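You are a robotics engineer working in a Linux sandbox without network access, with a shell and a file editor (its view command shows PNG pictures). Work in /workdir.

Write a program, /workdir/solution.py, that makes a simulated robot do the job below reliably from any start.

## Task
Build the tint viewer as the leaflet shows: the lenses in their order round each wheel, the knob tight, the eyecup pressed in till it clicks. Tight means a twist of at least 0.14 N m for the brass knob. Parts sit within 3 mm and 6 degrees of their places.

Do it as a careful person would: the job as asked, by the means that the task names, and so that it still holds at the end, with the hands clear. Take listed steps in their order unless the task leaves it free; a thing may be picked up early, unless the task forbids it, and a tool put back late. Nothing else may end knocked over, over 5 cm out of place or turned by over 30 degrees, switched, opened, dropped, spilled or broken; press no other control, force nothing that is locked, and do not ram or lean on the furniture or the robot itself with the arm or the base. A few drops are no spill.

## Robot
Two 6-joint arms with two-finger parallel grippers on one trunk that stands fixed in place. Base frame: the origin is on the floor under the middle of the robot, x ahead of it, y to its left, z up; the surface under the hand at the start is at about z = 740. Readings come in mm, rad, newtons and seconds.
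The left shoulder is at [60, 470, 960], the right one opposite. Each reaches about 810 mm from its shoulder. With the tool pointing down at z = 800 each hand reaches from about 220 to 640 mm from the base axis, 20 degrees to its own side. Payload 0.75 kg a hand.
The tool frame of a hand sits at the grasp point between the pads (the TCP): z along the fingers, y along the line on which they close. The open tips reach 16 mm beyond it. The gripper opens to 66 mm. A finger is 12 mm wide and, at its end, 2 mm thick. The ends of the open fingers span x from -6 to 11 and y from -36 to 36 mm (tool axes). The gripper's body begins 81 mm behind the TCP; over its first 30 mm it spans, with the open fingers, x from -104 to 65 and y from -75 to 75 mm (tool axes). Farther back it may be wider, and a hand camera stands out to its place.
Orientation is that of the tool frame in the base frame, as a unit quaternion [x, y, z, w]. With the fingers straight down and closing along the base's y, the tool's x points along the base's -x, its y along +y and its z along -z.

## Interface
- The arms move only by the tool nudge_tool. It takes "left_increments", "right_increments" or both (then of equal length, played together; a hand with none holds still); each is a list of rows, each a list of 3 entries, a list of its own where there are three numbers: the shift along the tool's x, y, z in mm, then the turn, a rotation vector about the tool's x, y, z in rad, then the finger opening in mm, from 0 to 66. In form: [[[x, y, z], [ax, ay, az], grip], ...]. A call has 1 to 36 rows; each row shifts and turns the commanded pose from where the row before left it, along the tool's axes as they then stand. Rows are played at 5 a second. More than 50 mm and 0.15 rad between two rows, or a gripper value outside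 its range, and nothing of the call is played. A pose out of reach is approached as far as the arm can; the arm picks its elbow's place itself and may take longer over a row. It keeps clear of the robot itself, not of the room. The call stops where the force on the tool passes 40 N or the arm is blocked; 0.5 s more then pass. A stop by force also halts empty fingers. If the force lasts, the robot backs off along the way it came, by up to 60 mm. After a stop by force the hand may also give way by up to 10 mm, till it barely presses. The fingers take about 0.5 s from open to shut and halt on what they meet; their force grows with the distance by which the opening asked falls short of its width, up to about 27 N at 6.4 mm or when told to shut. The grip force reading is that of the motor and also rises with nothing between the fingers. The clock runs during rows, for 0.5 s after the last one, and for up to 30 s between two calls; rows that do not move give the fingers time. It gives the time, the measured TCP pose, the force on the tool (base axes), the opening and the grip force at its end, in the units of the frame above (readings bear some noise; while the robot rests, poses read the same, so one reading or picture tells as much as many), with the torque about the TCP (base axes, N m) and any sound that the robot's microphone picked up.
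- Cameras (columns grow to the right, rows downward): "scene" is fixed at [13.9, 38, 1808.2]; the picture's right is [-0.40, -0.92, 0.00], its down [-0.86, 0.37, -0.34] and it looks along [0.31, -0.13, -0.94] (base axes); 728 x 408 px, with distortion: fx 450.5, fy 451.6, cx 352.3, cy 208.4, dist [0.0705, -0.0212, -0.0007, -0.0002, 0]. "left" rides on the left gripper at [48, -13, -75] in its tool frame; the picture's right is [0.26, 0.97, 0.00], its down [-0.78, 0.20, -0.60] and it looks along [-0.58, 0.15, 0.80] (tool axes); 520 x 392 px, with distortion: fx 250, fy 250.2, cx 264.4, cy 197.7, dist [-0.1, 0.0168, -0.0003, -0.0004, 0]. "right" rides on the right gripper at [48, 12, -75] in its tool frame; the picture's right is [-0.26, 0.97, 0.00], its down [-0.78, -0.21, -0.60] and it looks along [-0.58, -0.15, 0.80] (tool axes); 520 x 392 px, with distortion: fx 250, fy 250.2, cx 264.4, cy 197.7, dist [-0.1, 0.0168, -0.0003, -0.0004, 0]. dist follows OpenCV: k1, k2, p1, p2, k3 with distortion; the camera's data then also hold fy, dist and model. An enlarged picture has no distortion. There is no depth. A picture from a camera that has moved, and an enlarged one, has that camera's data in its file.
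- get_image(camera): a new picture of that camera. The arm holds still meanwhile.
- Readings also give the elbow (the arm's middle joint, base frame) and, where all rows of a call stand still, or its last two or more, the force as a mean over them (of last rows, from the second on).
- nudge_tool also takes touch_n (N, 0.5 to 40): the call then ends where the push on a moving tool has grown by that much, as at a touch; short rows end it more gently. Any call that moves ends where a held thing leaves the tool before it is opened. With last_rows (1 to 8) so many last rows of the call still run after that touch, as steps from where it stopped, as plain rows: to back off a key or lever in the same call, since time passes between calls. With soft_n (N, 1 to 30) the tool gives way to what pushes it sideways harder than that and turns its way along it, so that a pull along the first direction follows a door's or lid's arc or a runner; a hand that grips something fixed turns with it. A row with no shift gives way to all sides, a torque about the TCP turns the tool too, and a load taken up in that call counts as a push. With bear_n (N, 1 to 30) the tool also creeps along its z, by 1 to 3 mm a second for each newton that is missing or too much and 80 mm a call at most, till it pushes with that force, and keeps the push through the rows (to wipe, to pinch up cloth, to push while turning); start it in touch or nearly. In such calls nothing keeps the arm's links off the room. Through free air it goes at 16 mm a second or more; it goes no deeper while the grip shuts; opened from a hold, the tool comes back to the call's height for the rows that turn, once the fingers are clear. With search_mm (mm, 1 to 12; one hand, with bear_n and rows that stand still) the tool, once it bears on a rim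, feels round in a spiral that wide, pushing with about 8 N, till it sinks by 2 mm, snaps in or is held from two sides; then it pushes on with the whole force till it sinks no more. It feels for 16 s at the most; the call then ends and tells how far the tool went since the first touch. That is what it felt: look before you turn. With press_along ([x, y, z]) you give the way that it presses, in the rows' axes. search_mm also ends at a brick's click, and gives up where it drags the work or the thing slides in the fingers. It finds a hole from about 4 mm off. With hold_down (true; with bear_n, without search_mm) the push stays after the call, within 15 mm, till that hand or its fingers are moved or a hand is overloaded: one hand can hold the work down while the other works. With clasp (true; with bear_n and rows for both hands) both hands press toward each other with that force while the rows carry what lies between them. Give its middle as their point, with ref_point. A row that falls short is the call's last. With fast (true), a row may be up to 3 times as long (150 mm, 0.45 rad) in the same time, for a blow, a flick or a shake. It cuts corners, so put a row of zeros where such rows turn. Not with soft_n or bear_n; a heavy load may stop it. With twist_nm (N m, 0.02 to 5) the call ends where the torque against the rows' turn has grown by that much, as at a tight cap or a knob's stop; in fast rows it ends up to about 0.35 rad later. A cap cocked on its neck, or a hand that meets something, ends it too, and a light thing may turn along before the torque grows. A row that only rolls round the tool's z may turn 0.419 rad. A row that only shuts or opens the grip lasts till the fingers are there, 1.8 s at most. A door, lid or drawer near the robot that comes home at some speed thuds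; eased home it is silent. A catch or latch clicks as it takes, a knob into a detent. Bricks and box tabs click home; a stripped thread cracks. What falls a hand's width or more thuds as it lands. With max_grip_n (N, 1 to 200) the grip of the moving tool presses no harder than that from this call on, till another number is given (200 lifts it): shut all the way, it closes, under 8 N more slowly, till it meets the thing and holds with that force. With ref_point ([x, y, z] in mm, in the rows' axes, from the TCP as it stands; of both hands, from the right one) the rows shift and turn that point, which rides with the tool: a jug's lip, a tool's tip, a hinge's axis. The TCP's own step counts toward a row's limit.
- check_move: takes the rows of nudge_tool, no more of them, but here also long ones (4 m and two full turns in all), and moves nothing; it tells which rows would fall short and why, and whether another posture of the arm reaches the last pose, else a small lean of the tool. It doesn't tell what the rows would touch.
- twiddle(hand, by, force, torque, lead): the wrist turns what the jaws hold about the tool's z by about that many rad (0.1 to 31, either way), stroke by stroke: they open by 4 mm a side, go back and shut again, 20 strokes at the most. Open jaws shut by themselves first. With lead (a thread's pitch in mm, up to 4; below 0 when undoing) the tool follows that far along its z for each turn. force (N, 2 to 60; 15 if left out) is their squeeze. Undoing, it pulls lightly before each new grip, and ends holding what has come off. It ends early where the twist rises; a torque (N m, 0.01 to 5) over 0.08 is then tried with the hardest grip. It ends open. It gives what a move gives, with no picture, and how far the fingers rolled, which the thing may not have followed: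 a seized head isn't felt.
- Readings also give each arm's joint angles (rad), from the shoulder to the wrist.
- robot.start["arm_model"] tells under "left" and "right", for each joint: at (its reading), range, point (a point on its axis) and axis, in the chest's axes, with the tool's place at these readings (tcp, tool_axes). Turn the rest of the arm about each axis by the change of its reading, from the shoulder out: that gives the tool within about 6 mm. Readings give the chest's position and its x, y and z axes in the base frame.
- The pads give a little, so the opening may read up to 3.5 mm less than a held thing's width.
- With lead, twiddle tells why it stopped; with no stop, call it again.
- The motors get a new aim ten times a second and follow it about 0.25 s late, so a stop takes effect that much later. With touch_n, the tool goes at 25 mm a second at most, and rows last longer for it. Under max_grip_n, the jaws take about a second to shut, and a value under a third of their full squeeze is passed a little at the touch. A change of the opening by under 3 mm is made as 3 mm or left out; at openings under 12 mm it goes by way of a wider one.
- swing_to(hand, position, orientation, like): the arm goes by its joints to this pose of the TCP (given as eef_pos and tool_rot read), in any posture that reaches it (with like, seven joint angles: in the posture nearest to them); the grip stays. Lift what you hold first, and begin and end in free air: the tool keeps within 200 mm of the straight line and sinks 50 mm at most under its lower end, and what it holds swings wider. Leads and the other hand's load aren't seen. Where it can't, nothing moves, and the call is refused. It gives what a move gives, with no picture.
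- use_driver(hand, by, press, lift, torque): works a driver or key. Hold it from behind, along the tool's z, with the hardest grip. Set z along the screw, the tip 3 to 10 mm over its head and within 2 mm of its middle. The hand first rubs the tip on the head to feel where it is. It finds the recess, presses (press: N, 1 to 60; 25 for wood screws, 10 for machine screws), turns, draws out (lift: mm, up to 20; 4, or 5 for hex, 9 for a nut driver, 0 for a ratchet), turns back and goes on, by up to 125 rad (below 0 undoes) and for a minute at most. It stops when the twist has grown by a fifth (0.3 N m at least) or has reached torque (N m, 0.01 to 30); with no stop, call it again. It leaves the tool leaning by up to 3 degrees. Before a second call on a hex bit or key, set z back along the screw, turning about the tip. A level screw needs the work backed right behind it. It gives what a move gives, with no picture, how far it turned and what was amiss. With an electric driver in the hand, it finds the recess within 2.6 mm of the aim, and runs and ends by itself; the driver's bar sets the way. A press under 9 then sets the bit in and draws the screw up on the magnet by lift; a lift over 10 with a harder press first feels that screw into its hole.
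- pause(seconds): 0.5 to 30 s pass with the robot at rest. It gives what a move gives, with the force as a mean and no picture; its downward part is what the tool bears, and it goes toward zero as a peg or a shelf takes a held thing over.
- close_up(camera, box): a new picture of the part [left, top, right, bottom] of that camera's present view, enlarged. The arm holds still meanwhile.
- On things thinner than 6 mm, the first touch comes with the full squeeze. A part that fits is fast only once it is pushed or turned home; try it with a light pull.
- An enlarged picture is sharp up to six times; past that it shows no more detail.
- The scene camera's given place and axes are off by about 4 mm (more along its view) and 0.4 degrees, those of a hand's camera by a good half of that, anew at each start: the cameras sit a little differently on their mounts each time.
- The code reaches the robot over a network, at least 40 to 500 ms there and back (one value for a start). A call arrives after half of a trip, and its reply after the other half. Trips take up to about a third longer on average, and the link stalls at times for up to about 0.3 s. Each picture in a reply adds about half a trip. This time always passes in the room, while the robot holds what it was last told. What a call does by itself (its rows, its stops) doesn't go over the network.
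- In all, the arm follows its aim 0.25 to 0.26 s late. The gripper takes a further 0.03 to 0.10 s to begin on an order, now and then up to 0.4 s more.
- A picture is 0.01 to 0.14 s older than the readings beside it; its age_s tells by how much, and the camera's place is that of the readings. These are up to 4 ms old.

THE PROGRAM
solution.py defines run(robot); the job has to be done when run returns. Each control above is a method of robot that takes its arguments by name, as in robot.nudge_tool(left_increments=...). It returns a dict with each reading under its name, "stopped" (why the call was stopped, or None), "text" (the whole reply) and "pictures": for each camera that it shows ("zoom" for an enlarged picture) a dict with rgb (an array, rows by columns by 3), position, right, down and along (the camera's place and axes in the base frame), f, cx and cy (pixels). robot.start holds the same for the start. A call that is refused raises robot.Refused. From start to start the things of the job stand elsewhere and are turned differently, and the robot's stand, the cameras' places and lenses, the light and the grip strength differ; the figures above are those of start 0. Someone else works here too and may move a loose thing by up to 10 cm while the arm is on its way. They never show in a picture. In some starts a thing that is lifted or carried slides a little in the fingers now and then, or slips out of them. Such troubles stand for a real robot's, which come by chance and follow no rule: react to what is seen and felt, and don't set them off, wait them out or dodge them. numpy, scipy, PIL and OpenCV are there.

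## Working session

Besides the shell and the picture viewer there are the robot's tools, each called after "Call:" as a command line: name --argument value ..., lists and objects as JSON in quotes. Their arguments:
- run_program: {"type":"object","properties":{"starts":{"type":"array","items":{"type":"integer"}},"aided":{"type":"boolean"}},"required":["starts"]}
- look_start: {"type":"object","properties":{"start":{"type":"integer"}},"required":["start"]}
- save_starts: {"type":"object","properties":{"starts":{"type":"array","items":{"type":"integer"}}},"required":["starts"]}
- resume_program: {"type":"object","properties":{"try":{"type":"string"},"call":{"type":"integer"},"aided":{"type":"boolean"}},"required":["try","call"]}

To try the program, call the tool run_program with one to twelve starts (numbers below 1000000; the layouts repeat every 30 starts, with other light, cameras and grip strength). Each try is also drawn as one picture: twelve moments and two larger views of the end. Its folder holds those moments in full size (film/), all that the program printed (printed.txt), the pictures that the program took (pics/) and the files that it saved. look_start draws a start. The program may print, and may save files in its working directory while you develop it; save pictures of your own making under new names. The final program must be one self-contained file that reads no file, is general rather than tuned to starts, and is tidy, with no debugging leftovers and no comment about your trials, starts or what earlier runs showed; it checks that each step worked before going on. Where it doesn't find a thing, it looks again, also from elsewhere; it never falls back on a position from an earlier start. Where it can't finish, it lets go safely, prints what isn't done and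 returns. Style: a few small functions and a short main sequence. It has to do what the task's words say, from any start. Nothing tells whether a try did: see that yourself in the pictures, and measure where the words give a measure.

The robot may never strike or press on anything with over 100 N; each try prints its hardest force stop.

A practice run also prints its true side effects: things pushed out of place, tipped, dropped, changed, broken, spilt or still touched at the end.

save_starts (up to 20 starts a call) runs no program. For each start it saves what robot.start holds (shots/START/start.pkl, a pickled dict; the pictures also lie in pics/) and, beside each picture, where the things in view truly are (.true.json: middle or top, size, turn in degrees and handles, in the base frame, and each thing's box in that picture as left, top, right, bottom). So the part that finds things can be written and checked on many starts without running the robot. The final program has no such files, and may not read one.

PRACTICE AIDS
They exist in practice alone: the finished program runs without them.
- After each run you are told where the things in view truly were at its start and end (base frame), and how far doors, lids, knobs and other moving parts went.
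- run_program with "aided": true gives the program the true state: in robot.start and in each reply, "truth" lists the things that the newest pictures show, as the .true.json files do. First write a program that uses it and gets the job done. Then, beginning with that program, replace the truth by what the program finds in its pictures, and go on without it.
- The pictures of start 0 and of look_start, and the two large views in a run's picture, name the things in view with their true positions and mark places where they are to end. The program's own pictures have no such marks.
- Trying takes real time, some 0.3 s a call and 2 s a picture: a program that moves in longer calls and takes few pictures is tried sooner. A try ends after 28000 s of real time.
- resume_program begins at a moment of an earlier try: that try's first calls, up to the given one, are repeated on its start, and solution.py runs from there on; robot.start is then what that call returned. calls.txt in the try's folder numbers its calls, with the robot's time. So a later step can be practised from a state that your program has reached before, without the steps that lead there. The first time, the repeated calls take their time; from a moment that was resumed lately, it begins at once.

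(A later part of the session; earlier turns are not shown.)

```bash
cd /workdir && cat src/g_plan.py src/i_main.py
```

```text
# ---------------------------------------------------------------- planning

LEANS = (0, 0.07, 0.14, 0.21, 0.3, 0.4, 0.5, 0.6, 0.7, 0.8, 0.9)
ANY_LEAN = np.arange(-12, 12) * np.pi / 12
STOPOVER = 3.0                         # the cost of setting a part down on the way, in the units of `efforts`


class Seat(Part):
    """A place for a part, on a parent or on the bench, and how deep the part slides down to it."""

    def __init__(self, parent, local, depth=0.0):
        self.parent, self.local, self.depth = parent, local, depth


def turns(shape):
    """The turns about its own axis that a part may have in the fingers."""
    step = np.pi if shape is BRIDGE else np.pi / 12
    return np.array([upright(0, 0, 0, yaw) for yaw in np.arange(0, 2 * np.pi, step)])


def grips(shape, leans=LEANS):
    """The ways to hold a part, as tool poses in its frame: a row for each place and lean, a column for each turn."""
    heights = (shape.hold, shape.hold + 4.3, min(2 * shape.middle[2] - 2.5, shape.hold + 10))
    return np.array([turns(shape) @ hand_pose((x + np.clip(8 * np.sin(lean), -4, 4), 0,
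                                               np.interp(abs(lean), (0, 1, np.pi), heights)), 0, lean)
                     for x in ((0, -36, 36) if shape is BRIDGE else (0,)) for lean in leans])


def strain(arm, tools, twist=1.3):
    """How awkward these poses are for an arm's joints; infinite if it is stretched out or its wrist may lock."""
    q, stretch = abs(arm.posture(tools)), arm.stretch(tools)
    cost = 0.4 * (q[..., 3] + q[..., 5]) + 6 * np.maximum(0.6 - q[..., 4], 0) + np.maximum(stretch - 560, 0) / 30
    easy = (q < (2.7, 1.15, 3, twist, 2.05, 2.7)).all(-1) & (q[..., 4] > 0.3)
    return np.where(easy & (220 < stretch) & (stretch < 588), cost, np.inf)


def efforts(bench, part, T, holds, rise):
    """For each arm and hold, how awkward it is to hold the part at T and up to `rise` above it."""
    points, tools, gap = bench.obstacles(part, T), T @ holds, part.shape.width + 12
    corners, lean = np.vstack(gripper_bodies(gap)), np.arccos(-tools[..., 2, 2].clip(-1, 1))
    lowest = (tools[..., 2, :3] @ corners.T + 0.1 * corners[:, 2]).min(-1) + tools[..., 2, 3]
    off_middle = norm((holds[..., :3, :3] @ TIP + holds[..., :3, 3])[..., :2], axis=-1)
    ground = moved(T, part.shape.skin)[:, 2].min()
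    cost = np.where(lowest > ground - 3, 3 * lean + 10 * lean ** 2 + off_middle / 30, np.inf)
    cost += sum(10 * (abs((tools - blocked) * (40, 40, 40, 1)).max((-1, -2)) < 14) for blocked in bench.blocked)
    costs = np.array([cost + np.maximum(strain(arm, tools), strain(arm, raised(tools, rise))) for arm in bench.arms])
    for row, column in zip(*np.nonzero(np.isfinite(costs).any(0))):
        costs[:, row, column] += max(5 - clearance(tools[row, column], gap, points), 0) ** 2 / 4
    return costs


def seating(bench, part, seat, holds):
    """The efforts at a seat; in a leaning hand, a part tends to jam on a long way down."""
    jamming = 0.6 * seat.depth * np.maximum(np.arccos(-holds[..., 2, 2].clip(-1, 1)) - 0.3, 0)
    return efforts(bench, part, seat.pose(), holds, seat.depth + 20) + np.minimum(jamming, 12)


def leg(shape, taking, leaving):
    """The cheapest way from one place to another in one grip: its cost, and (arm, row, column there, column here)."""
    n = taking.shape[-1]
    alike = (np.arange(n)[:, None] - np.arange(n)) * shape.repeat % n == 0
    total = np.where(alike, taking[..., None] + leaving[..., None, :], np.inf)
    choice = np.unravel_index(total.argmin(), total.shape)
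    return total[choice], choice


def free_spots(bench, part):
    """Seats on the table and in the trays where a part can be set down."""
    taken = [extent(*thing) for thing in bench.things(part) + bench.stands]
    trays = np.array([extent(TRAY, T) for T in bench.trays])
    yaws = np.arange(0, 2 * np.pi, np.pi / 4) if part.shape is BRIDGE else [0.0]
    places = [moved(T, (*berth, 0))[:2] for T, berth in zip(bench.trays, BERTHS)]
    places += itertools.product(bench.front() + np.arange(70, 330, 35), np.arange(-350, 351, 35))
    for (x, y), yaw in itertools.product(places, yaws):
        own = extent(part.shape, upright(x, y, 0, yaw))
        if min(apart(own, other) for other in taken) > (5 if part.shape is WHEEL else 12):
            if (trays - own).min(1).max() > 14:
                yield Seat(None, upright(x, y, FLOOR, yaw))
            elif (trays.max(0) - own).min() > 0 and min(apart(own, tray) for tray in trays) > 8:
                yield Seat(None, upright(x, y, TABLE, yaw))


def route(bench, part, seat):
    """How a part best gets on toward its seat: the arm, its hold, and where it goes next; None if there is no way."""
    shape = part.shape
    holds = fresh = grips(shape)
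    if part.parent in bench.arms:
        holds = (turns(shape) @ inv(part.local))[None]
        taking = np.full((2, *holds.shape[:2]), np.inf)
        taking[bench.arms.index(part.parent), 0, 0] = 0
    else:
        taking = efforts(bench, part, part.pose(), holds, 55)
    best, choice, stop = *leg(shape, taking, seating(bench, part, seat, holds)), seat
    if best > 8 and np.isfinite(taking).any():
        onward = seating(bench, part, seat, fresh)
        for spot in free_spots(bench, part):
            there = efforts(bench, part, spot.pose(), fresh, 55)
            cost, first = leg(shape, taking, there if holds is fresh else efforts(bench, part, spot.pose(), holds, 55))
            cost += STOPOVER + leg(shape, there, onward)[0]
            if cost < best:
                best, choice, stop = cost, first, spot
    if best > 60:
        return None
    arm, row, start, end = choice
    turn = holds[row, end] @ inv(holds[row, start])
    return bench.arms[arm], holds[row, start], Seat(stop.parent, stop.local @ turn, stop.depth)


def best_hold(bench, part, holds, rise, *poses):
    """The arm and the hold that suit these poses of a part best."""
    costs = sum(efforts(bench, part, T, holds, rise) for T in poses)
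    index, row, column = np.unravel_index(costs.argmin(), costs.shape)
    if costs.min() == np.inf:
        raise Mishap("neither hand can get at it")
    return bench.arms[index], holds[row, column]


def resting_place(bench, arm, part):
    """The tool's pose that sets a held part down on the handiest free spot, as level as the hand can hold it."""
    attitudes = [hand_pose((0, 0, 0), 0, lean) @ part.local for lean in np.arange(-0.7, 0.95, 0.05)]
    for slanted in sorted(attitudes, key=lambda T: -abs(T[2, 2]) - 0.2 * T[2, 2])[::2]:
        points = moved(slanted, part.shape.skin)
        slanted = frame(-np.r_[moved(slanted, part.shape.middle)[:2], points[:, 2].min()]) @ slanted
        holds = (inv(slanted) @ turns(part.shape) @ slanted @ inv(part.local))[None]
        poses = [spot.pose() @ slanted for spot in free_spots(bench, part)]
        costs = np.array([efforts(bench, part, T, holds, 40)[bench.arms.index(arm), 0] for T in poses])
        if costs.min(initial=np.inf) < 30:
            spot, turn = np.unravel_index(costs.argmin(), costs.shape)
            return poses[spot] @ holds[0, turn]
    raise Mishap("there is no place to set it down")


def meeting(bench, part, giver, taker):
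    """A part's pose in the air with its top toward the taker, and the taker's hold, across the giver's fingers."""
    poses = frame((bench.front() + 110, 0, 980), (np.pi / 2 * np.sign(giver.shoulder[1]), 0, 0)) @ turns(part.shape)
    across = np.arctan2(part.local[1, 1], part.local[1, 0])
    holds = np.array([hand_pose((0, 0, part.shape.hold), across + turn) for turn in (0, np.pi)])
    costs = strain(giver, poses @ inv(part.local), 2.8)[:, None] + strain(taker, poses[:, None] @ holds, 2.8)
    row, column = np.unravel_index(costs.argmin(), costs.shape)
    return poses[row], holds[column]


def work_place(bench):
    """The shift along the table that brings the base best within both arms' reach."""
    T = bench.base.pose()
    shifts = np.array(list(itertools.product(np.arange(-200, 41, 5.0), np.arange(-130, 131, 5.0))))
    own, along = extent(BASE, T), shifts @ COMPASS
    allowed = shifts[:, 0] > min(bench.front() - moved(T, BASE.skin)[:, 0].min(), -1)
    for shape, pose in [(TRAY, tray) for tray in bench.trays] + bench.things(*bench.family(bench.base)):
        other = extent(shape, pose)
        allowed &= apart(own + np.maximum(along, 0), other) > min(10, apart(own, other) - 1)
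    near, far = np.sort([norm(T[:2, 3] + shifts - arm.shoulder[:2], axis=1) for arm in bench.arms], 0)
    cost = np.maximum(far, 560) + 3 * np.maximum(near - 530, 0) + 0.2 * norm(shifts, axis=1)
    return shifts[np.where(allowed, cost, np.inf).argmin()]


# ---------------------------------------------------------------- the job

# The leaflet's order, anticlockwise from above, beginning at the post.
LOWER = ("green", "brown", "grey", "red", "orange", "yellow")
UPPER = ("pink", "purple", "black", "blue", "teal", "cream")


def persist(bench, what, step, *arguments):
    """Does a step, and tries it again after a mishap."""
    trouble = None
    for _ in range(10):
        try:
            if trouble is not None:
                recover(bench)
            return step(bench, *arguments)
        except Mishap as mishap:
            trouble = mishap
            print(f"{what}: {mishap}")
    raise Unfinished(f"{what}: {trouble}")


def draw_base_near(bench):
    """Draws the base to where both arms reach all of it."""
    for _ in range(2):
        if norm(work_place(bench)) > 20:
            slide(bench, upright(*work_place(bench), 0) @ bench.top.pose())
            bench.find_work(bench.nearest(bench.base.middle()))


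def prepare_base(bench):
    """Brings the bare base within reach, and calibrates both arms on it where it then stands."""
    bench.find_work(bench.nearest(bench.base.middle()))
    draw_base_near(bench)
    mark = len(bench.calibration.marks)
    bench.calibration.marks.append(upright(*bench.base.pose()[:2, 3], PLATE, heading(bench.base.pose())))
    for arm in bench.arms:
        bench.travel(arm, cruising(arm, arm.pose()))
        mark = circle_mark(arm, bench.calibration, BASE, mark, [(250, 0.6, 0), (250, -0.6, 0.2)])
    bench.base.put(bench.calibration.marks[mark])


def fit(bench, shape, seat, name=None):
    return deliver(bench, bench.find(shape, seat.pose(), name), seat)


def mend(bench, lenses):
    """If anything has fallen, looks at these lenses in their wheel, and fits again those that it has knocked loose."""
    for lens in lenses if any(p.fallen for p in bench.parts) else []:
        arm, seat = bench.nearest(lens.middle()), Seat(bench.top, lens.local, 6)
        bench.find_work(arm)
        lens.put(lens.pose())
        if not bench.sight(arm, lens):
            bench.forget(lens)
        persist(bench, lens.name + " lens", fit, LENS, seat, lens.name)


def cover(bench, shape, seat):
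    """Fits a part over the lenses; if it has fallen on them, it comes off first so that they can be seen to."""
    part = bench.find(shape, seat.pose())
    if part.parent is None:
        if adopt(bench, part, seat):
            return part
        if any(overlap((shape, part.pose()), (LENS, lens.pose())) for lens in bench.top_lenses()):
            set_right(bench, part)
        mend(bench, bench.top_lenses())
    return fit(bench, shape, seat)


def square_up(bench):
    """Keeps the assembly within reach, and turns its top wheel until the first lens is in line with the post."""
    bench.follow_trays()
    draw_base_near(bench)
    wheel = bench.top
    for _ in range(4):
        bench.find_work(bench.nearest(wheel.middle()))
        if wheel is bench.base or abs(heading(wheel.local)) < 0.03:
            return
        slide(bench, wheel.pose() @ upright(0, 0, 0, -heading(wheel.local)))
    raise Mishap("the wheel does not stay in line")


def on_axle(bench, height, x=0.0):
    return Seat(bench.base, upright(x, 0, height), STUD - height)


def add_spacer(bench, height):
    persist(bench, "spacer", fit, SPACER, on_axle(bench, height))
    persist(bench, "squaring up", square_up)


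def add_wheel(bench, height, colours):
    wheel = bench.top = persist(bench, "wheel", cover, WHEEL, on_axle(bench, height))
    for colour, place in zip(colours, SEATS):
        persist(bench, colour + " lens", fit, LENS, Seat(wheel, upright(*place, 0), 6), colour)


def build(bench):
    persist(bench, "calibration", Bench.set_up)
    persist(bench, "parts", Bench.survey)
    persist(bench, "base", prepare_base)
    add_spacer(bench, 1)
    add_wheel(bench, 9, LOWER)
    add_spacer(bench, 27)
    add_wheel(bench, 35, UPPER)
    add_spacer(bench, 53)
    bridge = persist(bench, "bridge", cover, BRIDGE, on_axle(bench, 61, 54))
    knob = persist(bench, "knob", fit, KNOB, Seat(bridge, upright(-54, 0, 13.5), 6))
    twist = persist(bench, "tightening the knob", screw_home, knob, Seat(bridge, upright(-54, 0, 6)))
    print(f"The knob is tight at {twist:.2f} N m.")
    for arm in bench.arms:
        arm.clicked = False
    cup = persist(bench, "eyecup", fit, EYECUP, Seat(bridge, upright(0, 0, 2), 5))
    persist(bench, "pressing the eyecup in", press_home, cup)
    persist(bench, "last check", mend, [lens for lens in bench.top_lenses() if lens.name != UPPER[0]])


def clear_hands(bench):
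    """Sets down what a hand still holds, and takes both hands away."""
    for arm in bench.arms:
        try:
            if bench.held(arm):
                put_aside(bench, arm, bench.held(arm))
        except Mishap as mishap:
            print(f"setting a part down: {mishap}")
        try:
            arm.grip(min(arm.gap + 10, 66))
            arm.glide(cruising(arm, arm.pose()), 30)
            arm.go(parking(arm))
        except Mishap as mishap:
            print(f"clearing the hands: {mishap}")


def run(robot):
    bench = Bench([Arm(robot, side) for side in ("left", "right")])
    try:
        build(bench)
        print("The eyecup has clicked, and the tint viewer is built.")
    except (Unfinished, robot.Refused) as trouble:
        print(f"The tint viewer is not finished, from this step on: {trouble}")
    clear_hands(bench)
```

```bash
cd /workdir && cat src/h_handle.py
```

```text
# ---------------------------------------------------------------- handling

STUD = 80.0                            # the height of the axle's end over the base
TIGHT = 0.14                           # N m


def close_on(bench, arm, part, hold, back):
    """Shuts the fingers on a part, after a look from nearby and one more from the place itself."""
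    def look():
        if not bench.sight(arm, part):
            if part.parent is None and part is not bench.top:
                bench.forget(part)
            raise Mishap("it is not where it was")

    look()
    T = part.pose() @ hold
    arm.glide(frame(10 * back) @ T)
    arm.glide(T, 6)
    arm.settle(T)
    look()
    if norm(difference(part.pose() @ hold, arm.pose())[:3]) > 4:
        bench.blocked.append(T)
        raise Mishap("the fingers did not get round it")
    arm.grip(0)
    if abs(arm.gap + 1 - part.shape.width) > 3:
        bench.blocked.append(T)
        raise Mishap("the fingers did not get hold of it")
    part.put(part.pose(), arm)


def grasp(bench, arm, part, hold):
    arm.opening = min(part.shape.width + 14, 66.0)
    bench.travel(arm, raised(part.pose() @ hold, 55 if part.shape is not BASE else 80))
    close_on(bench, arm, part, hold, np.array([0, 0, 1]))


def withdraw(bench, arm):
    """Up and away: with care as long as the fingers, or what they hold, are among other things."""
    start, part, rise = arm.pose(), bench.held(arm), 16
    if part:
        away, room = difference(part.pose(), bench.base.pose())[:2], WHEEL.radius + part.shape.radius + 4
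        if norm(away) < (70 if part.shape is BRIDGE else 14):
            rise = max(PLATE + STUD + 6 - part.pose()[2, 3], rise)
        elif part.fallen and norm(away) < room and part.middle()[2] < bench.top.pose()[2, 3]:
            start = upright(*away * min(room - norm(away), 12) / norm(away), 1) @ start      # from under the wheels
            arm.glide(start)
    if moved(start, TIP)[2] < CRUISE - 15:
        arm.glide(within_reach(arm, raised(start, rise)))
        if not part:
            arm.go(within_reach(arm, raised(start, 50)))
    if not arm.synced:
        arm.sync()


def check_hold(bench, arm, part):
    """Measures how the part sits in the fingers, where it may have slid or swung; tells whether it shows there."""
    view, fits = arm.look(part.middle(), part.shape.radius + 15), []
    swings = sorted(np.arange(-10, 11) * min(0.12, 4 / part.shape.radius), key=abs)
    for swing, slip in itertools.product(swings, (0, 5)):
        guess = raised(arm.pose(), -slip) @ frame(TIP, (0, swing, 0)) @ frame(-TIP) @ part.local
        T, quality = view.measure(part.shape, guess, 9, others=bench.things(part))
        fits.append((quality - 0.2 * abs(swing), quality, T))
        if fits[-1][0] > 0.68:
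            break
    _, quality, T = max(fits, key=lambda fit: fit[0])
    if quality > 0.55:
        part.put(T, arm)
    return quality > 0.55


def wriggle(arm, T, radius):
    """Circles round a pose, pressing a little."""
    circle = [stepped(T, np.r_[polar(radius, a), -radius, 0, 0, 0.006 * radius * np.sin(2 * a)])
              for a in np.arange(0, 7, 0.9)]
    arm.go(*circle, T, pace=10, learn=0)


def lower(arm, T, depth):
    """Brings the tool down to T from `depth` above it, or until the part is so far on that it slides home alone."""
    height = depth + 3
    arm.glide(raised(T, height))
    arm.settle(raised(T, height), 1)
    while height > -1.5:
        height = max(height - (6 if height > depth - 24 else 12), -1.5)
        arm.go(raised(T, height), pace=10, learn=0.1)
        for radius in (1.5, 2.5, 3.5, None):
            left = arm.pose()[2, 3] - T[2, 3]
            if left < max(height, 0) + 2.7 or depth == 0:
                break
            if left < depth - 17 and radius != 1.5:
                return
            if radius is None:
                raise Mishap("it does not go down")
            wriggle(arm, raised(T, height), radius)


def release(bench, arm, part, parent):
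    """Stops pushing, so that the soft arm does not spring forward, and lets go."""
    arm.go(arm.pose(), pace=10, learn=0)
    arm.grip(min(part.shape.width + 9, 66))
    part.put(part.pose(), parent)
    withdraw(bench, arm)


def adopt(bench, part, seat):
    """Counts a part as fitted if it lies level at its seat's height, and tells so; the base may have slid with it."""
    T, goal = part.pose(), seat.pose()
    miss, turn = difference(T, goal), wrapped(heading(T) - heading(goal), 2 * np.pi / part.shape.repeat)
    if norm(miss[:2]) > 11 or abs(miss[2]) > 3 or tilt(T) > 0.09 or (part.shape is BRIDGE and abs(turn) > 0.2):
        return False
    part.put(goal @ upright(0, 0, 0, turn if part.shape is WHEEL else 0), seat.parent)
    if norm(miss[:2]) > 3:
        bench.base.put(upright(*miss[:2], 0) @ bench.base.pose())
    return True


def check_placed(bench, arm, part, T):
    part.put(T)
    if not bench.sight(arm, part):
        bench.forget(part)
        raise Mishap("it does not show in its place")


def put_aside(bench, arm, part):
    """Sets a held part down gently; it has to be looked for again, as it may settle some other way."""
    T = resting_place(bench, arm, part)
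    bench.travel(arm, raised(T, 25))
    arm.glide(T, 8)
    release(bench, arm, part, None)
    bench.forget(part)


def hand_over(bench, part):
    """Passes a part that is held from below to the other hand, which takes it from its top."""
    giver, taker = part.parent, bench.other(part.parent)
    T, hold = meeting(bench, part, giver, taker)
    park(taker)
    giver.go(within_reach(giver, raised(giver.pose(), T[2, 3] - 40 - part.middle()[2])), T @ inv(part.local), pace=30)
    try:
        check_hold(bench, giver, part)
        taker.opening = part.shape.width + 14.0
        T = part.pose() @ hold
        taker.go(T @ frame((0, 0, -120)), T @ frame((0, 0, -55)))
        close_on(bench, taker, part, hold, -T[:3, 2])
    finally:
        free = bench.other(part.parent)
        free.grip(part.shape.width + 12)
        free.glide(free.pose() @ frame((0, 0, -50)))
        free.go(free.pose() @ frame((0, 0, -50)), parking(free))
        part.parent.go(parking(part.parent), pace=30)


def set_right(bench, part):
    """Gets a part that has fallen over, or has swung in the fingers, into a hold from its top."""
    if part.parent is None:
        arm, hold = best_hold(bench, part, grips(part.shape, ANY_LEAN), 55, part.pose())
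        grasp(bench, arm, part, hold)
        withdraw(bench, arm)
    if part.local[2, 2] > 0.6 and part.shape.repeat == ROUND:
        return hand_over(bench, part)
    put_aside(bench, part.parent, part)
    raise Mishap("it had to be set down again")


def approach(bench, arm, part, seat):
    """Brings a held part over its seat and measures both; gives the tool's pose that would seat it."""
    def hover(height=16):
        bench.travel(arm, within_reach(arm, raised(seat.pose() @ inv(part.local), seat.depth + height)))

    planned = part.local
    hover()
    if not check_hold(bench, arm, part):
        hover(60)
        if not check_hold(bench, arm, part):
            put_aside(bench, arm, part)
            raise Mishap("it does not show in the fingers")
    if tilt(inv(planned) @ part.local) > 0.1:
        raise Mishap("it has swung in the fingers")
    hidden = part.shape is WHEEL and not bench.shaken       # a wheel may hide the base, which has just been seen
    if seat.parent and not bench.sight_work(arm) and not hidden:
        expected = seat.pose()
        bench.find_work(bench.other(arm))
        if norm(difference(seat.pose(), expected)[:2]) > 15:
            raise Mishap("the base has been moved")
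        hover()
        bench.sight_work(arm)
    return seat.pose() @ inv(part.local)


def deliver(bench, part, seat):
    """Takes a part to its seat, by way of stopovers if no single grip does for both ends."""
    for _ in range(6):
        if part.parent is None and adopt(bench, part, seat):
            return part
        plan = route(bench, part, seat)
        if plan is None:
            set_right(bench, part)
            continue
        arm, hold, stop = plan
        if part.parent is None:
            grasp(bench, arm, part, hold)
            withdraw(bench, arm)
        lower(arm, approach(bench, arm, part, stop), stop.depth)
        release(bench, arm, part, None)
        check_placed(bench, arm, part, stop.pose())
    raise Mishap("it does not get into its seat")


def hover_over_work(bench, part, holds, opening):
    """Brings the best suited hand over a part of the assembly; gives its arm and its hold."""
    arm, hold = best_hold(bench, part, holds, 30, part.pose())
    arm.opening = opening
    bench.travel(arm, raised(part.pose() @ hold, 30))
    if not bench.sight_work(arm):
        bench.find_work(arm)
        raise Mishap("the base has moved")
    return arm, hold


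def tighten(arm, friction):
    """Turns on in small steps with the hardest grip, until well over the twist asked for; gives the most it felt."""
    arm.grip(0)
    twists, most = [0.0] * 2, 0.0
    while len(twists) < 12 and most < TIGHT + 0.07:
        arm.roll(arm.rolled() + 0.05)
        twists.append(arm.twist)
        most = max(most, np.mean(twists[-3:]) - friction)
    return most


def screw_home(bench, knob, seat):
    """Runs the knob down its thread stroke by stroke and tightens it; gives the twist that it then bore."""
    arm, hold = hover_over_work(bench, knob, (turns(KNOB) @ hand_pose((-TIP[0], 0, KNOB.hold), 0))[None], 42.0)
    idling = [0.04]                               # the twist that the wrist reads while the knob runs freely
    for _ in range(12):
        arm.roll(-2.6)
        if not bench.sight(arm, knob):
            raise Mishap("it does not show on the axle")
        T = upright(*knob.pose()[:3, 3], heading(arm.pose() @ inv(hold))) @ hold
        arm.glide(T)
        arm.settle(T, 2)
        arm.grip(0, 18)
        twist = tighten(arm, np.clip(np.median(idling), 0, 0.08)) if arm.roll(2.5, 0.25, twist_nm=0.08) else 0.0
        idling.append(arm.twist)
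        arm.grip(42)
        if twist > TIGHT + 0.02:
            withdraw(bench, arm)
            check_placed(bench, arm, knob, seat.pose())
            if adopt(bench, knob, seat):
                return twist
            raise Mishap("it is tight before it is down")
    raise Mishap("it does not get tight")


def press_home(bench, cup):
    """Presses on the eyecup's rim with the fingers' ends, harder and harder until it clicks."""
    if any(arm.clicked for arm in bench.arms):
        return
    holds = [turns(EYECUP) @ hand_pose((min(40 * lean, 4), 0, 28 + 5 * lean), 0, lean) for lean in LEANS[:5]]
    arm, hold = hover_over_work(bench, cup, np.array(holds), 33.0)
    T = cup.pose() @ hold
    arm.glide(raised(T, 5))
    arm.settle(raised(T, 5))
    arm.go(raised(T, -2), pace=10, learn=0)
    q = arm.q
    for force in (6, 11, 16, 20, 24, 27, 30, 33, 36):
        clicked = arm.clicked
        arm.push(q, force)
        if clicked or arm.force[2] > 35:
            break
    arm.push(arm.q, 0)
    withdraw(bench, arm)
    if not arm.clicked:
        raise Mishap("it does not click")


def slide(bench, goal):
    """Moves the assembly's top part to the goal without lifting it."""
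    part, parent, holds = bench.top, bench.top.parent, grips(bench.top.shape)
    step = inv(part.pose()) @ goal
    if norm(step[:2, 3]) > 1:                     # the jaws push it squarely, so that it cannot slide out of them
        holds = holds[:, abs(holds[0, :, :2, 1] @ step[:2, 3]) > 0.8 * norm(step[:2, 3])]
    arm, hold = best_hold(bench, part, holds, 80 if part is bench.base else 55, part.pose(), goal)
    grasp(bench, arm, part, hold)
    bias, hold = arm.bias.copy(), inv(part.local)
    part.put(part.pose(), parent)
    try:
        arm.glide(part.pose() @ step @ hold, 12, learn=0.55)
        arm.settle(part.pose() @ step @ hold, within=6, learn=0.55)
    finally:
        arm.bias = bias
        bench.move_work(arm.pose() @ inv(hold))
        release(bench, arm, part, parent)


def recover(bench):
    """After a mishap: notes what has left the fingers, and takes the hands up."""
    bench.shaken = True
    for arm in bench.arms:
        arm.read(arm.robot.pause(seconds=0.5))
        part = bench.held(arm)
        if part is not None and abs(arm.gap + 1 - part.shape.width) > 4:
            bench.forget(part)
        if bench.held(arm) is None and arm.opening == 0:
            arm.grip(min(arm.gap + 10, 66))
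        arm.bias[:], arm.synced = 0, False
        withdraw(bench, arm)
```

```bash
cd /workdir && cat src/b_shapes.py src/c_view.py
```

```text
# ---------------------------------------------------------------- shapes

def arc(x, y, z, r, start=0.0, end=2 * np.pi):
    """Points and tangents along a level arc."""
    n = int(np.clip(r * 2.5, 20, 120) * (end - start) / (2 * np.pi)) + 1
    a = start + (np.arange(n) + 0.5) * (end - start) / n
    return np.c_[x + r * np.cos(a), y + r * np.sin(a), z + 0 * a, -np.sin(a), np.cos(a), 0 * a]


def line(a, b, spacing=4.0):
    a, b = np.array(a, float), np.array(b, float)
    n = max(3, int(norm(b - a) / spacing))
    share = (np.arange(n)[:, None] + 0.5) / n
    return np.c_[a + (b - a) * share, np.tile((b - a) / norm(b - a), (n, 1))]


def outline(x0, x1, half, z, corner=0.0):
    """The edges of a level rectangle with rounded corners, anticlockwise."""
    centres = [(x1 - corner, half - corner), (x0 + corner, half - corner),
               (x0 + corner, corner - half), (x1 - corner, corner - half)]
    parts = []
    for k, centre in enumerate(centres):
        out = polar(corner, k * np.pi / 2)
        parts.append(line((*(centres[k - 1] + out), z), (*(centre + out), z)))
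        parts += [arc(*centre, z, corner, k * np.pi / 2, (k + 1) * np.pi / 2)] if corner else []
    return np.vstack(parts)


def hole(x, y, z, r):
    """Points and tangents along a level circle, clockwise."""
    return arc(x, y, z, r) * (1, 1, 1, -1, -1, -1)


def placed(T, edges):
    return np.c_[moved(T, edges[:, :3]), edges[:, 3:] @ T[:3, :3].T]


ROUND = 24                             # a round part counts as looking the same so often in a full turn


class Shape:
    """A part as edges and upright drums (x, y, r, z0, z1, holes). Brows show only from behind, soles from below."""

    def __init__(self, edges, drums=(), brows=(), soles=(), width=0, hold=0, repeat=ROUND, face=(0, 0), slant=np.pi):
        self.fixed, self.brows, self.soles = (np.vstack([np.zeros((0, 6)), *e]) for e in (edges, brows, soles))
        self.drums = drums
        self.width, self.hold = width, hold       # where it is gripped: how wide it is there, and how high that is
        self.repeat = repeat                      # how often it looks the same in a full turn
        self.slant = slant                        # how far from upright it is looked for after a fall
        self.face = arc(0, 0, *face)[:, :3]       # a ring (height, radius) on its top that shows its colour
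        self.middle = np.array([0, 0, face[0] / 2])
        mantles = [arc(x, y, z, r)[::2] for x, y, r, z0, z1, _ in drums
                   for z in np.linspace(z0, z1, 2 + int(z1 - z0) // 8)]
        self.skin = np.vstack([self.fixed, self.soles, *mantles])[:, :3]
        self.radius = norm(self.skin[:, :2], axis=1).max()

    def yaws(self):
        """The turns about the upright, as rotation vectors, after which it looks different."""
        return spins(np.arange(0, 2 * np.pi / self.repeat, 0.13) if self.repeat < ROUND else [0])

    def tumbles(self):
        """The turns from upright, as rotation vectors, in which it may lie after a fall."""
        step = np.pi / 8 if self.repeat == ROUND else 0.2
        slants = Rotation.from_rotvec([(*polar(slant, side), 0) for slant in np.arange(0, self.slant + 0.01, step)
                                       for side in np.arange(0, 2 * np.pi, step / (np.sin(slant) + 0.01))])
        return np.vstack([(slants * Rotation.from_rotvec(yaw)).as_rotvec() for yaw in self.yaws()])

    def edges(self, eye):
        parts = [self.fixed, self.brows[np.cross(eye - self.brows[:, :3], self.brows[:, 3:])[:, 2] < 0]]
        parts += [self.soles] if eye[2] < 0 else []
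        for x, y, r, z0, z1, _ in self.drums:
            away = eye[:2] - (x, y)
            if norm(away) > 1.3 * r and z1 - z0 > 6:
                for s in (-1, 1):
                    p = (x, y) + polar(r, np.arctan2(away[1], away[0]) + s * np.arccos(r / norm(away)))
                    parts.append(line((*p, z0 + 1), (*p, z1 - 1), 2.5))
        return np.vstack(parts)

    def holds(self, points):
        """Which of the points, in the part's frame, lie well inside it."""
        return self.hides(points, points + (0, 0, 0.01), -1.5)

    def hides(self, points, eye, margin=-0.35):
        """Which of the points, in the part's frame, lie behind it as seen from the eye."""
        hidden = np.zeros(len(points), bool)
        ray = eye - points
        rise = np.where(abs(ray[:, 2]) < 1e-6, 1e-6, ray[:, 2])
        for x, y, r, z0, z1, holes in self.drums:
            span = np.sort([(z0 - margin - points[:, 2]) / rise, (z1 + margin - points[:, 2]) / rise], 0).clip(0, 1)
            a, b = (points[:, :2] + ray[:, :2] * s[:, None] for s in span)
            share = (((x, y) - a) * (b - a)).sum(1) / (((b - a) ** 2).sum(1) + 1e-9)
            hit = (span[1] > span[0]) & (norm(a + (b - a) * share.clip(0, 1)[:, None] - (x, y), axis=1) < r + margin)
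            for hx, hy, hr in holes:
                hit &= np.maximum(norm(a - (hx, hy), axis=1), norm(b - (hx, hy), axis=1)) > hr - margin
            hidden |= hit
        return hidden


def joined(things):
    """One shape out of several upright (shape, pose) pairs."""
    drums = [(*moved(T, (x, y, 0))[:2], r, z0 + T[2, 3], z1 + T[2, 3],
              [(*moved(T, (hx, hy, 0))[:2], hr) for hx, hy, hr in holes])
             for shape, T in things for x, y, r, z0, z1, holes in shape.drums]
    edges, brows = zip(*[(placed(T, shape.fixed), placed(T, shape.brows)) for shape, T in things])
    return Shape(edges, drums, brows, repeat=things[0][0].repeat)


SEATS = [polar(54, k * np.pi / 3) for k in range(6)]
POST = 97.0
TRAY = Shape([outline(-165, 165, 138, 12, 5), outline(-160, 160, 133, 12)], repeat=2)
RIM = Shape([outline(-165 - more, 165 + more, 138 + more, 12) for more in (-9, -6, -3, 0, 3)])       # with a margin
BASE = Shape([outline(-75, 115, 75, 0), outline(36.5, 72.3, 17.8, 0), arc(0, 0, 0, 5), arc(POST, 0, 0, 8),
              arc(0, 0, 80, 3.1), arc(POST, 0, 60.3, 8), arc(POST, 0, 73, 3)],
             [(0, 0, 5, 0, 68, []), (0, 0, 3.7, 68, 80, []), (POST, 0, 8, 0, 60.4, []), (POST, 0, 4, 60.4, 73, [])],
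             width=10, hold=12, repeat=1)
WHEEL = Shape([arc(0, 0, 0.4, 80)] + [arc(*c, 0.4, 17.3) for c in SEATS],
              [(0, 0, 80, 0, 5, [(*c, 17.2) for c in SEATS]), (0, 0, 15, 5, 18, [])],
              [arc(0, 0, 4.6, 80), arc(0, 0, 17.3, 14.8)] + [hole(*c, 4.3, 17.2) for c in SEATS],
              width=30, hold=8, repeat=6, face=(5, 28), slant=1.0)
STACK = Shape([], [(0, 0, 80, -30, 12, [])])        # the top wheel with its lenses and all that is under it
LENS = Shape([arc(0, 0, 13.5, 19.9), arc(0, 0, 14, 15.4), arc(0, 0, 12.1, 14.1), arc(0, 0, 5.9, 19.9)],
             [(0, 0, 20, 5.5, 14, [(0, 0, 15.3)]), (0, 0, 16.6, 0.8, 12, [])],
             soles=[arc(0, 0, 0, 16), arc(0, 0, 0, 14)], width=40, hold=7, face=(14, 17.6))
SPACER = Shape([arc(0, 0, 7.75, 12.85), arc(0, 0, 7.05, 5.3), arc(0, 0, 0.3, 13)],
               [(0, 0, 13, 0, 8, [(0, 0, 6)])], width=26, hold=2, face=(8, 9.5), slant=np.pi / 2)
KNOB = Shape([arc(0, 0, z, r) for z, r in ((18, 13.35), (16.5, 14.85), (6, 14.55), (2, 8.5))],
             [(0, 0, 14.9, 6, 16.6, []), (0, 0, 8.8, 2, 6, []), (0, 0, 13.9, 16, 18, [])],
             soles=[arc(0, 0, 2, 4.85)], width=30, hold=5, face=(18, 9))
EYECUP = Shape([arc(0, 0, z, r) for z, r in ((27.6, 20.4), (28, 17.9), (24, 13.9), (6.4, 20.45), (3, 13.9))],
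               [(0, 0, 20.45, 6.4, 24, [(0, 0, 13.9)]), (0, 0, 20.45, 24, 27.6, [(0, 0, 18)]),
                (0, 0, 17, 3, 6.4, [(0, 0, 13.9)])],
               soles=[arc(0, 0, 0, 16.5), arc(0, 0, 0, 13.9)], width=41, hold=10, face=(28, 19))
BRIDGE_HOLES = [(-54, 0, 5.45), (0, 0, 17.3), (POST - 54, 0, 4.55)]
BRIDGE = Shape([outline(-68.7, 56.7, 22.2, 0.15, 14), arc(0, 0, 0.6, 17.3)],
               [(x, y, 14, 0, 6, BRIDGE_HOLES) for x in np.linspace(-55.5, 42.7, 9) for y in (-8.8, 8.8)],
               [outline(-69.3, 56.85, 22.95, 5.5, 14)] + [hole(x, y, 5.9, r) for x, y, r in BRIDGE_HOLES],
               width=46, hold=0, repeat=1, face=(6, 20), slant=0.6)

TIP = np.array([3.2, 0.0, 16.0])       # the middle of the fingers' ends in the tool frame


def finger_edges(gap):
    ends = [((8.1, 0, 16), (-1.7, 0, 16)), ((-2.4, 0.2, 14), (-14.5, 3.46, -20)), ((8.5, 2.85, 14), (12.4, 11.04, -5))]
    return Shape([line(*((np.array(pair) + (0, gap / 2, 0)) * (1, s, 1)), 1.2) for pair in ends for s in (-1, 1)])


def finger_bodies(gap):
    """The corners of convex bodies that enclose the fingers."""
    blade = [(9, -0.7, 17), (-2.5, -0.7, 17), (9, 3, 17), (19, 24, -30), (19, 3, -30), (-30, 5, -55), (-30, 30, -55)]
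    root = [(x, y, z) for x, z in ((14, -31), (24, -35), (30, -43), (31, -55), (-30, -55), (20, -64)) for y in (3, 60)]
    return [(np.array(body) + (0, gap / 2, 0)) * (1, s, 1) for body in (blade, root) for s in (-1, 1)]


def box(xs, ys, zs):
    return np.array(list(itertools.product(xs, ys, zs)), float)


def gripper_bodies(gap):
    return finger_bodies(gap) + [box((-104, 65), (-75, 75), (-81, -200)), box((34, 62), (-27, 27), (-66, -81))]


@functools.lru_cache
def gripper_faces(gap):
    return [ConvexHull(body).equations for body in gripper_bodies(gap)]


def clearance(tool, gap, points):
    """About how far the gripper stays from the nearest of the points."""
    local = moved(inv(tool), points)
    local = local[(local[:, 2] < 26) & (abs(local[:, 0]) < 115) & (abs(local[:, 1]) < 100)]
    return min((local @ faces[:, :3].T + faces[:, 3]).max(1).min(initial=9) for faces in gripper_faces(gap))


# ---------------------------------------------------------------- pictures

FREE = np.array([30, 30, 30, 0.3, 0.3, 0.3])        # how far a fit may stray from its guess: shifts, then turns
LEVEL = np.array([30, 30, 1.5, 0.006, 0.006, 0.3])
UPRIGHT = np.array([30, 30, 5, 0.006, 0.006, 0.3])
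STEADY = np.array([30, 30, 30, 1e-4, 1e-4, 0.3])
PINNED = np.array([0.5, 0.5, 3, 0.006, 0.006, 0.3])
UNTURNED, WAVERING = spins([0]), spins([-0.06, 0, 0.06])
NARROW, WIDE = (6, 4, 3, 2, 2), (12, 9, 6, 4, 3, 2, 2)        # how many pixels a fit reaches for edges, round by round


def camera_pose(picture):
    T = frame(picture["position"])
    T[:3, :3] = Rotation.from_matrix(np.c_[picture["right"], picture["down"], picture["along"]]).as_matrix()
    return T


def sample(image, pixels):
    """The image at sub-pixel places; zero outside it."""
    flat = pixels.reshape(-1, 2).astype(np.float32)
    padded = np.vstack([flat, np.zeros((512 - len(flat) % 512, 2), np.float32)]).reshape(-1, 512, 2)
    values = cv2.remap(image, padded, None, cv2.INTER_LINEAR).reshape(len(padded) * 512, -1)
    return values[:len(flat)].reshape(*pixels.shape[:-1], values.shape[1])


def balance(normals):
    """Weights that make all directions of edges count alike, so that one straight line cannot pass for a part."""
    weights = (normals @ inv(normals.T @ normals / len(normals) + 0.03 * np.eye(2)) * normals).sum(1) + 1e-9
    return weights / weights.mean()


class View:
    """An undistorted picture, the true pose of its camera, and a mask of what the fingers leave clear."""

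    def __init__(self, picture, pose, blockers=()):
        self.picture, self.rgb, self.pose, self.eye = picture, picture["rgb"], pose, pose[:3, 3]
        self.focus, self.centre = picture["f"], np.array([picture["cx"], picture["cy"]])
        self.image = cv2.GaussianBlur(16 * np.sqrt(self.rgb.astype(np.float32) + 4), (0, 0), 0.7)
        self.clear = np.pad(np.ones(np.subtract(self.rgb.shape[:2], 6), np.float32), 3)
        self.tinted = np.ones_like(self.clear)
        for corners in blockers:
            cv2.fillConvexPoly(self.clear, cv2.convexHull(self.pixels(corners).clip(-9999, 9999).astype(np.int32)), 0)

    def pixels(self, points):
        local = (points - self.eye) @ self.pose[:3, :3]
        return local[..., :2] / np.maximum(local[..., 2:], 1) * self.focus + self.centre

    def scale(self, point):
        """Pixels per mm at a point."""
        return self.focus / max((point - self.eye) @ self.pose[:3, 2], 50)

    def credit(self, T):
        """Less than 1 for a part that is seen nearly edge-on, where any straight lines may pass for it."""
        ray = T[:3, 3] - self.eye
        return min(1.0, 0.65 + 1.2 * abs(ray @ T[:3, 2]) / norm(ray))

    def shows(self, points):
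        return sample(self.clear, self.pixels(points))[..., 0] > 0.9

    def edges(self, shape, T, others=()):
        """Points and tangents of the edges that neither the part itself nor other (shape, pose) pairs hide."""
        eye = moved(inv(T), self.eye)
        edges = shape.edges(eye)
        points, tangents = np.hsplit(placed(T, edges[~shape.hides(edges[:, :3], eye)]), 2)
        keep = np.ones(len(points), bool)
        for other, pose in others:
            keep &= ~other.hides(moved(inv(pose), points), moved(inv(pose), self.eye), 1.0)
        return points[keep], tangents[keep]

    def ignore(self, things):
        """Masks the edges of these (shape, pose) pairs, so that a search finds only new things."""
        for shape, T in things:
            points, _ = self.edges(shape, T, [other for other in things if other[1] is not T])
            for u, v in self.pixels(points).clip(-99, 9999).round().astype(int).tolist():
                cv2.circle(self.clear, (u, v), 3, 0, -1)

    def confine(self, near, far, height):
        """Masks all that lies, at this height, outside a range of the base's x."""
        flat = (np.dstack(np.indices(self.clear.shape)[::-1]) - self.centre) / self.focus
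        rays = flat @ self.pose[:3, :2].T + self.pose[:3, 2]
        x = self.eye[0] + rays[..., 0] * (height - self.eye[2]) / np.minimum(rays[..., 2], -1e-6)
        self.clear *= (near < x) & (x < far)

    def favour(self, colours, point):
        """From now on only edges count that lie close by one of these colours, in light or shade."""
        image, like = np.log(cv2.GaussianBlur(self.rgb, (0, 0), 1) + 8.0), False
        hues = image - image.mean(2, keepdims=True)
        for colour in np.log(np.add(colours, 8.0)):
            hue, shade = colour - colour.mean(), image.mean(2) - colour.mean()
            depth = np.clip(hues @ hue / (hue @ hue + 1e-6), 0.8, 1.8)[..., None]
            like |= (norm(hues - depth * hue, axis=2) < 0.17 + 0.08 * norm(hue)) & (-0.9 < shade) & (shade < 0.45)
        self.tinted = cv2.dilate(like.astype(np.float32), np.ones((int(4 * self.scale(point)) * 2 + 3,) * 2))

    def colour(self, shape, T):
        """The logarithm of the red, green and blue on a part's top."""
        points = moved(T, shape.face)
        shown = self.pixels(points[self.shows(points)])
        return np.log(np.median(sample(self.rgb, shown), 0) + 8.0) if len(shown) else np.zeros(3)

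    def normals(self, points, tangents):
        pixels = self.pixels(points)
        along = self.pixels(points + 0.1 * tangents) - pixels
        return pixels, along[..., ::-1] * (-1, 1) / (norm(along, axis=-1, keepdims=True) + 1e-9)

    def offsets(self, pixels, normals, reach):
        """How far along its normal each pixel is from a strong edge nearby, and whether there is one."""
        steps = np.arange(-reach - 1, reach + 1.01, 0.5)
        across = pixels[:, None] + normals[:, None] * steps[:, None]
        profile = sum(sample(self.image, across + s * normals[:, None, ::-1] * (-1, 1)) for s in (-1.5, 0, 1.5)) / 3
        slope = norm(profile[:, 2:] - profile[:, :-2], axis=2)
        before, here, after, steps = slope[:, :-2], slope[:, 1:-1], slope[:, 2:], steps[2:-2]
        merit = np.sqrt(here) * np.exp(-0.5 * (steps / reach) ** 2) * ((here >= before) & (here >= after))
        best = (np.arange(len(pixels)), merit.argmax(1))
        a, b, c = before[best], here[best], after[best]
        fine = np.clip(0.5 * (a - c) / np.minimum(a - 2 * b + c, -1e-6), -1, 1)
        return steps[best[1]] + 0.5 * fine, (merit[best] > 0) & (b > 2.0)

    def fit(self, shape, guess, slack=LEVEL, others=(), reach=NARROW):
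        """The pose that lays the part's edges on the picture's, and the share of its visible edges that agree."""
        T, agreed, enough = guess, 0.0, min(0.4 * len(self.edges(shape, guess)[0]), 120)
        for r in reach:
            points, tangents = self.edges(shape, T, others)
            shown = self.shows(points)
            if shown.sum() < 20:
                return guess, 0.0
            points, tangents = points[shown], tangents[shown]
            pixels, normals = self.normals(points, tangents)
            offsets, found = self.offsets(pixels, normals, r)
            rates = np.array([((self.pixels(moved(stepped(T, 1e-4 * s) @ inv(T), points)) - pixels) * normals).sum(1)
                              for s in np.eye(6)]).T / 1e-4
            prior, step = np.diag(1.5 / slack ** 2), np.zeros(6)
            for k in range(6):
                weight = found / (1 + ((offsets - rates @ step) / max(0.4, r / (2 + k))) ** 2)
                step = np.linalg.solve(rates.T @ (rates * weight[:, None]) + prior,
                                       rates.T @ (weight * offsets) + prior @ difference(guess, T))
            T = stepped(T, step)
            close = abs(offsets - rates @ step) < max(0.5, 0.15 * self.scale(T[:3, 3]))
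            agreed = balance(normals) @ (found * close * sample(self.tinted, pixels)[:, 0]) / max(len(points), enough)
        spin = difference(inv(guess) @ T, np.eye(4))[5] if shape.repeat == ROUND else 0
        return T @ upright(0, 0, 0, -spin), agreed * self.credit(T)

    def directions(self, blur):
        """Per pixel the doubled angle of the edge there, as a vector whose length saturates with contrast."""
        smooth = cv2.GaussianBlur(self.image, (0, 0), 0.6 * blur)
        gx, gy = (cv2.Sobel(smooth, -1, *order) * blur / 8 for order in ((1, 0), (0, 1)))
        xx, yy, xy = ((a * b).sum(2) for a, b in ((gx, gx), (gy, gy), (gx, gy)))
        return np.dstack([xx - yy, 2 * xy]) * (self.clear * self.tinted / (xx + yy + 25))[..., None]

    def search(self, shape, guess, radius, turns=UNTURNED, others=(), spacing=None, resting=False):
        """Likely (score, pose) pairs, best first: the guess turned about its middle, or on the ground, and shifted."""
        spacing = spacing or max(radius / 25, 1.5 / self.scale(guess[:3, 3]))
        field = self.directions(max(1.0, 0.7 * spacing * self.scale(guess[:3, 3])))
        steps = np.arange(-np.ceil(radius / spacing), np.ceil(radius / spacing) + 1) * spacing
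        shifts, peaks = np.stack(np.meshgrid(steps, steps, 0.0), -1).reshape(len(steps), -1, 3), []
        for turn in turns:
            T = stepped(guess @ frame(shape.middle), np.r_[0, 0, 0, turn]) @ frame(-shape.middle)
            T[2, 3] += guess[2, 3] - moved(T, shape.skin)[:, 2].min() if resting else 0
            points, tangents = self.edges(shape, T, others)
            if len(points):
                every = slice(None, None, len(points) // 90 + 1)
                pixels, n = self.normals(points[every] + shifts[:, :, None], tangents[every])
                seen = sample(field, pixels)
                match = seen[..., 0] * (n[..., 0] ** 2 - n[..., 1] ** 2) + seen[..., 1] * 2 * n.prod(-1)
                score = match @ balance(n[len(n) // 2, len(n) // 2]) * self.credit(T) / match.shape[-1]
                top = (score >= cv2.dilate(score, np.ones((5, 5)))) & (score > max(0.05, 0.4 * score.max()))
                peaks += [(s, frame(shift) @ T) for s, shift in zip(score[top], shifts[top])]
        return sorted(peaks, key=lambda peak: -peak[0])

    def locate(self, shape, guess, radius, turns=UNTURNED, slack=LEVEL, others=()):
        """The best fit among the likeliest poses, and its quality."""
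        likeliest = self.search(shape, guess, radius, turns, others)[:min(3 + len(turns) // 6, 16)]
        fits = [self.fit(shape, T, slack, others, reach) for _, T in likeliest for reach in (NARROW, WIDE)]
        return max(fits, key=lambda fit: fit[1], default=(guess, 0.0))

    def measure(self, shape, guess, radius, turns=UNTURNED, others=()):
        """Locates a part in all six ways, but keeps the guess's tilt unless the picture clearly shows another."""
        T, quality = self.locate(shape, guess, radius, turns, FREE, others)
        slant = np.cross(T[:3, 2], guess[:3, 2])
        if norm(T[:3, 2] - guess[:3, 2]) * shape.radius < 1:
            T, quality = self.fit(shape, stepped(T, np.r_[0, 0, 0, slant]), STEADY, others, reach=(3, 2, 2))
        return T, quality

    def tumble(self, shape, guess, others):
        """Measures a part that may lie any way up near a guess: the best fits are jogged and fitted again."""
        level, dice = frame(moved(guess, shape.middle) - shape.middle), np.random.default_rng(0)
        alike = [other for other in others if other[0] is shape]
        peaks = self.search(shape, level, 30, shape.tumbles(), alike, 1 + shape.radius / 25)[:40]
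        fits = [self.fit(shape, T, FREE, alike, (16, *WIDE)) for T in [guess] + [T for _, T in peaks]]
        for kept in (16, 6, 2):
            fits = sorted(fits, key=lambda fit: -fit[1])[:kept]
            jogs = dice.normal(size=(kept, 8, 6)) * np.repeat((0.7, 1.5 / shape.radius), 3)
            fits += [self.fit(shape, stepped(T @ frame(shape.middle), jog) @ frame(-shape.middle), FREE, alike, WIDE)
                     for (T, _), some in zip(fits, jogs) for jog in some]
        return self.fit(shape, max(fits, key=lambda fit: fit[1])[0], FREE, others, (2, 2))

    def spot(self, shape, guess, radius, others=()):
        """Locates a big part that may lie far off, turned any way, in a picture whose camera is roughly known."""
        guesses = self.search(shape, guess, radius, shape.yaws(), others, spacing=5)[:5]
        fits = [self.fit(shape, T, FREE, others, WIDE) for _, T in guesses]
        return max(fits, key=lambda fit: fit[1], default=(guess, 0.0))
```

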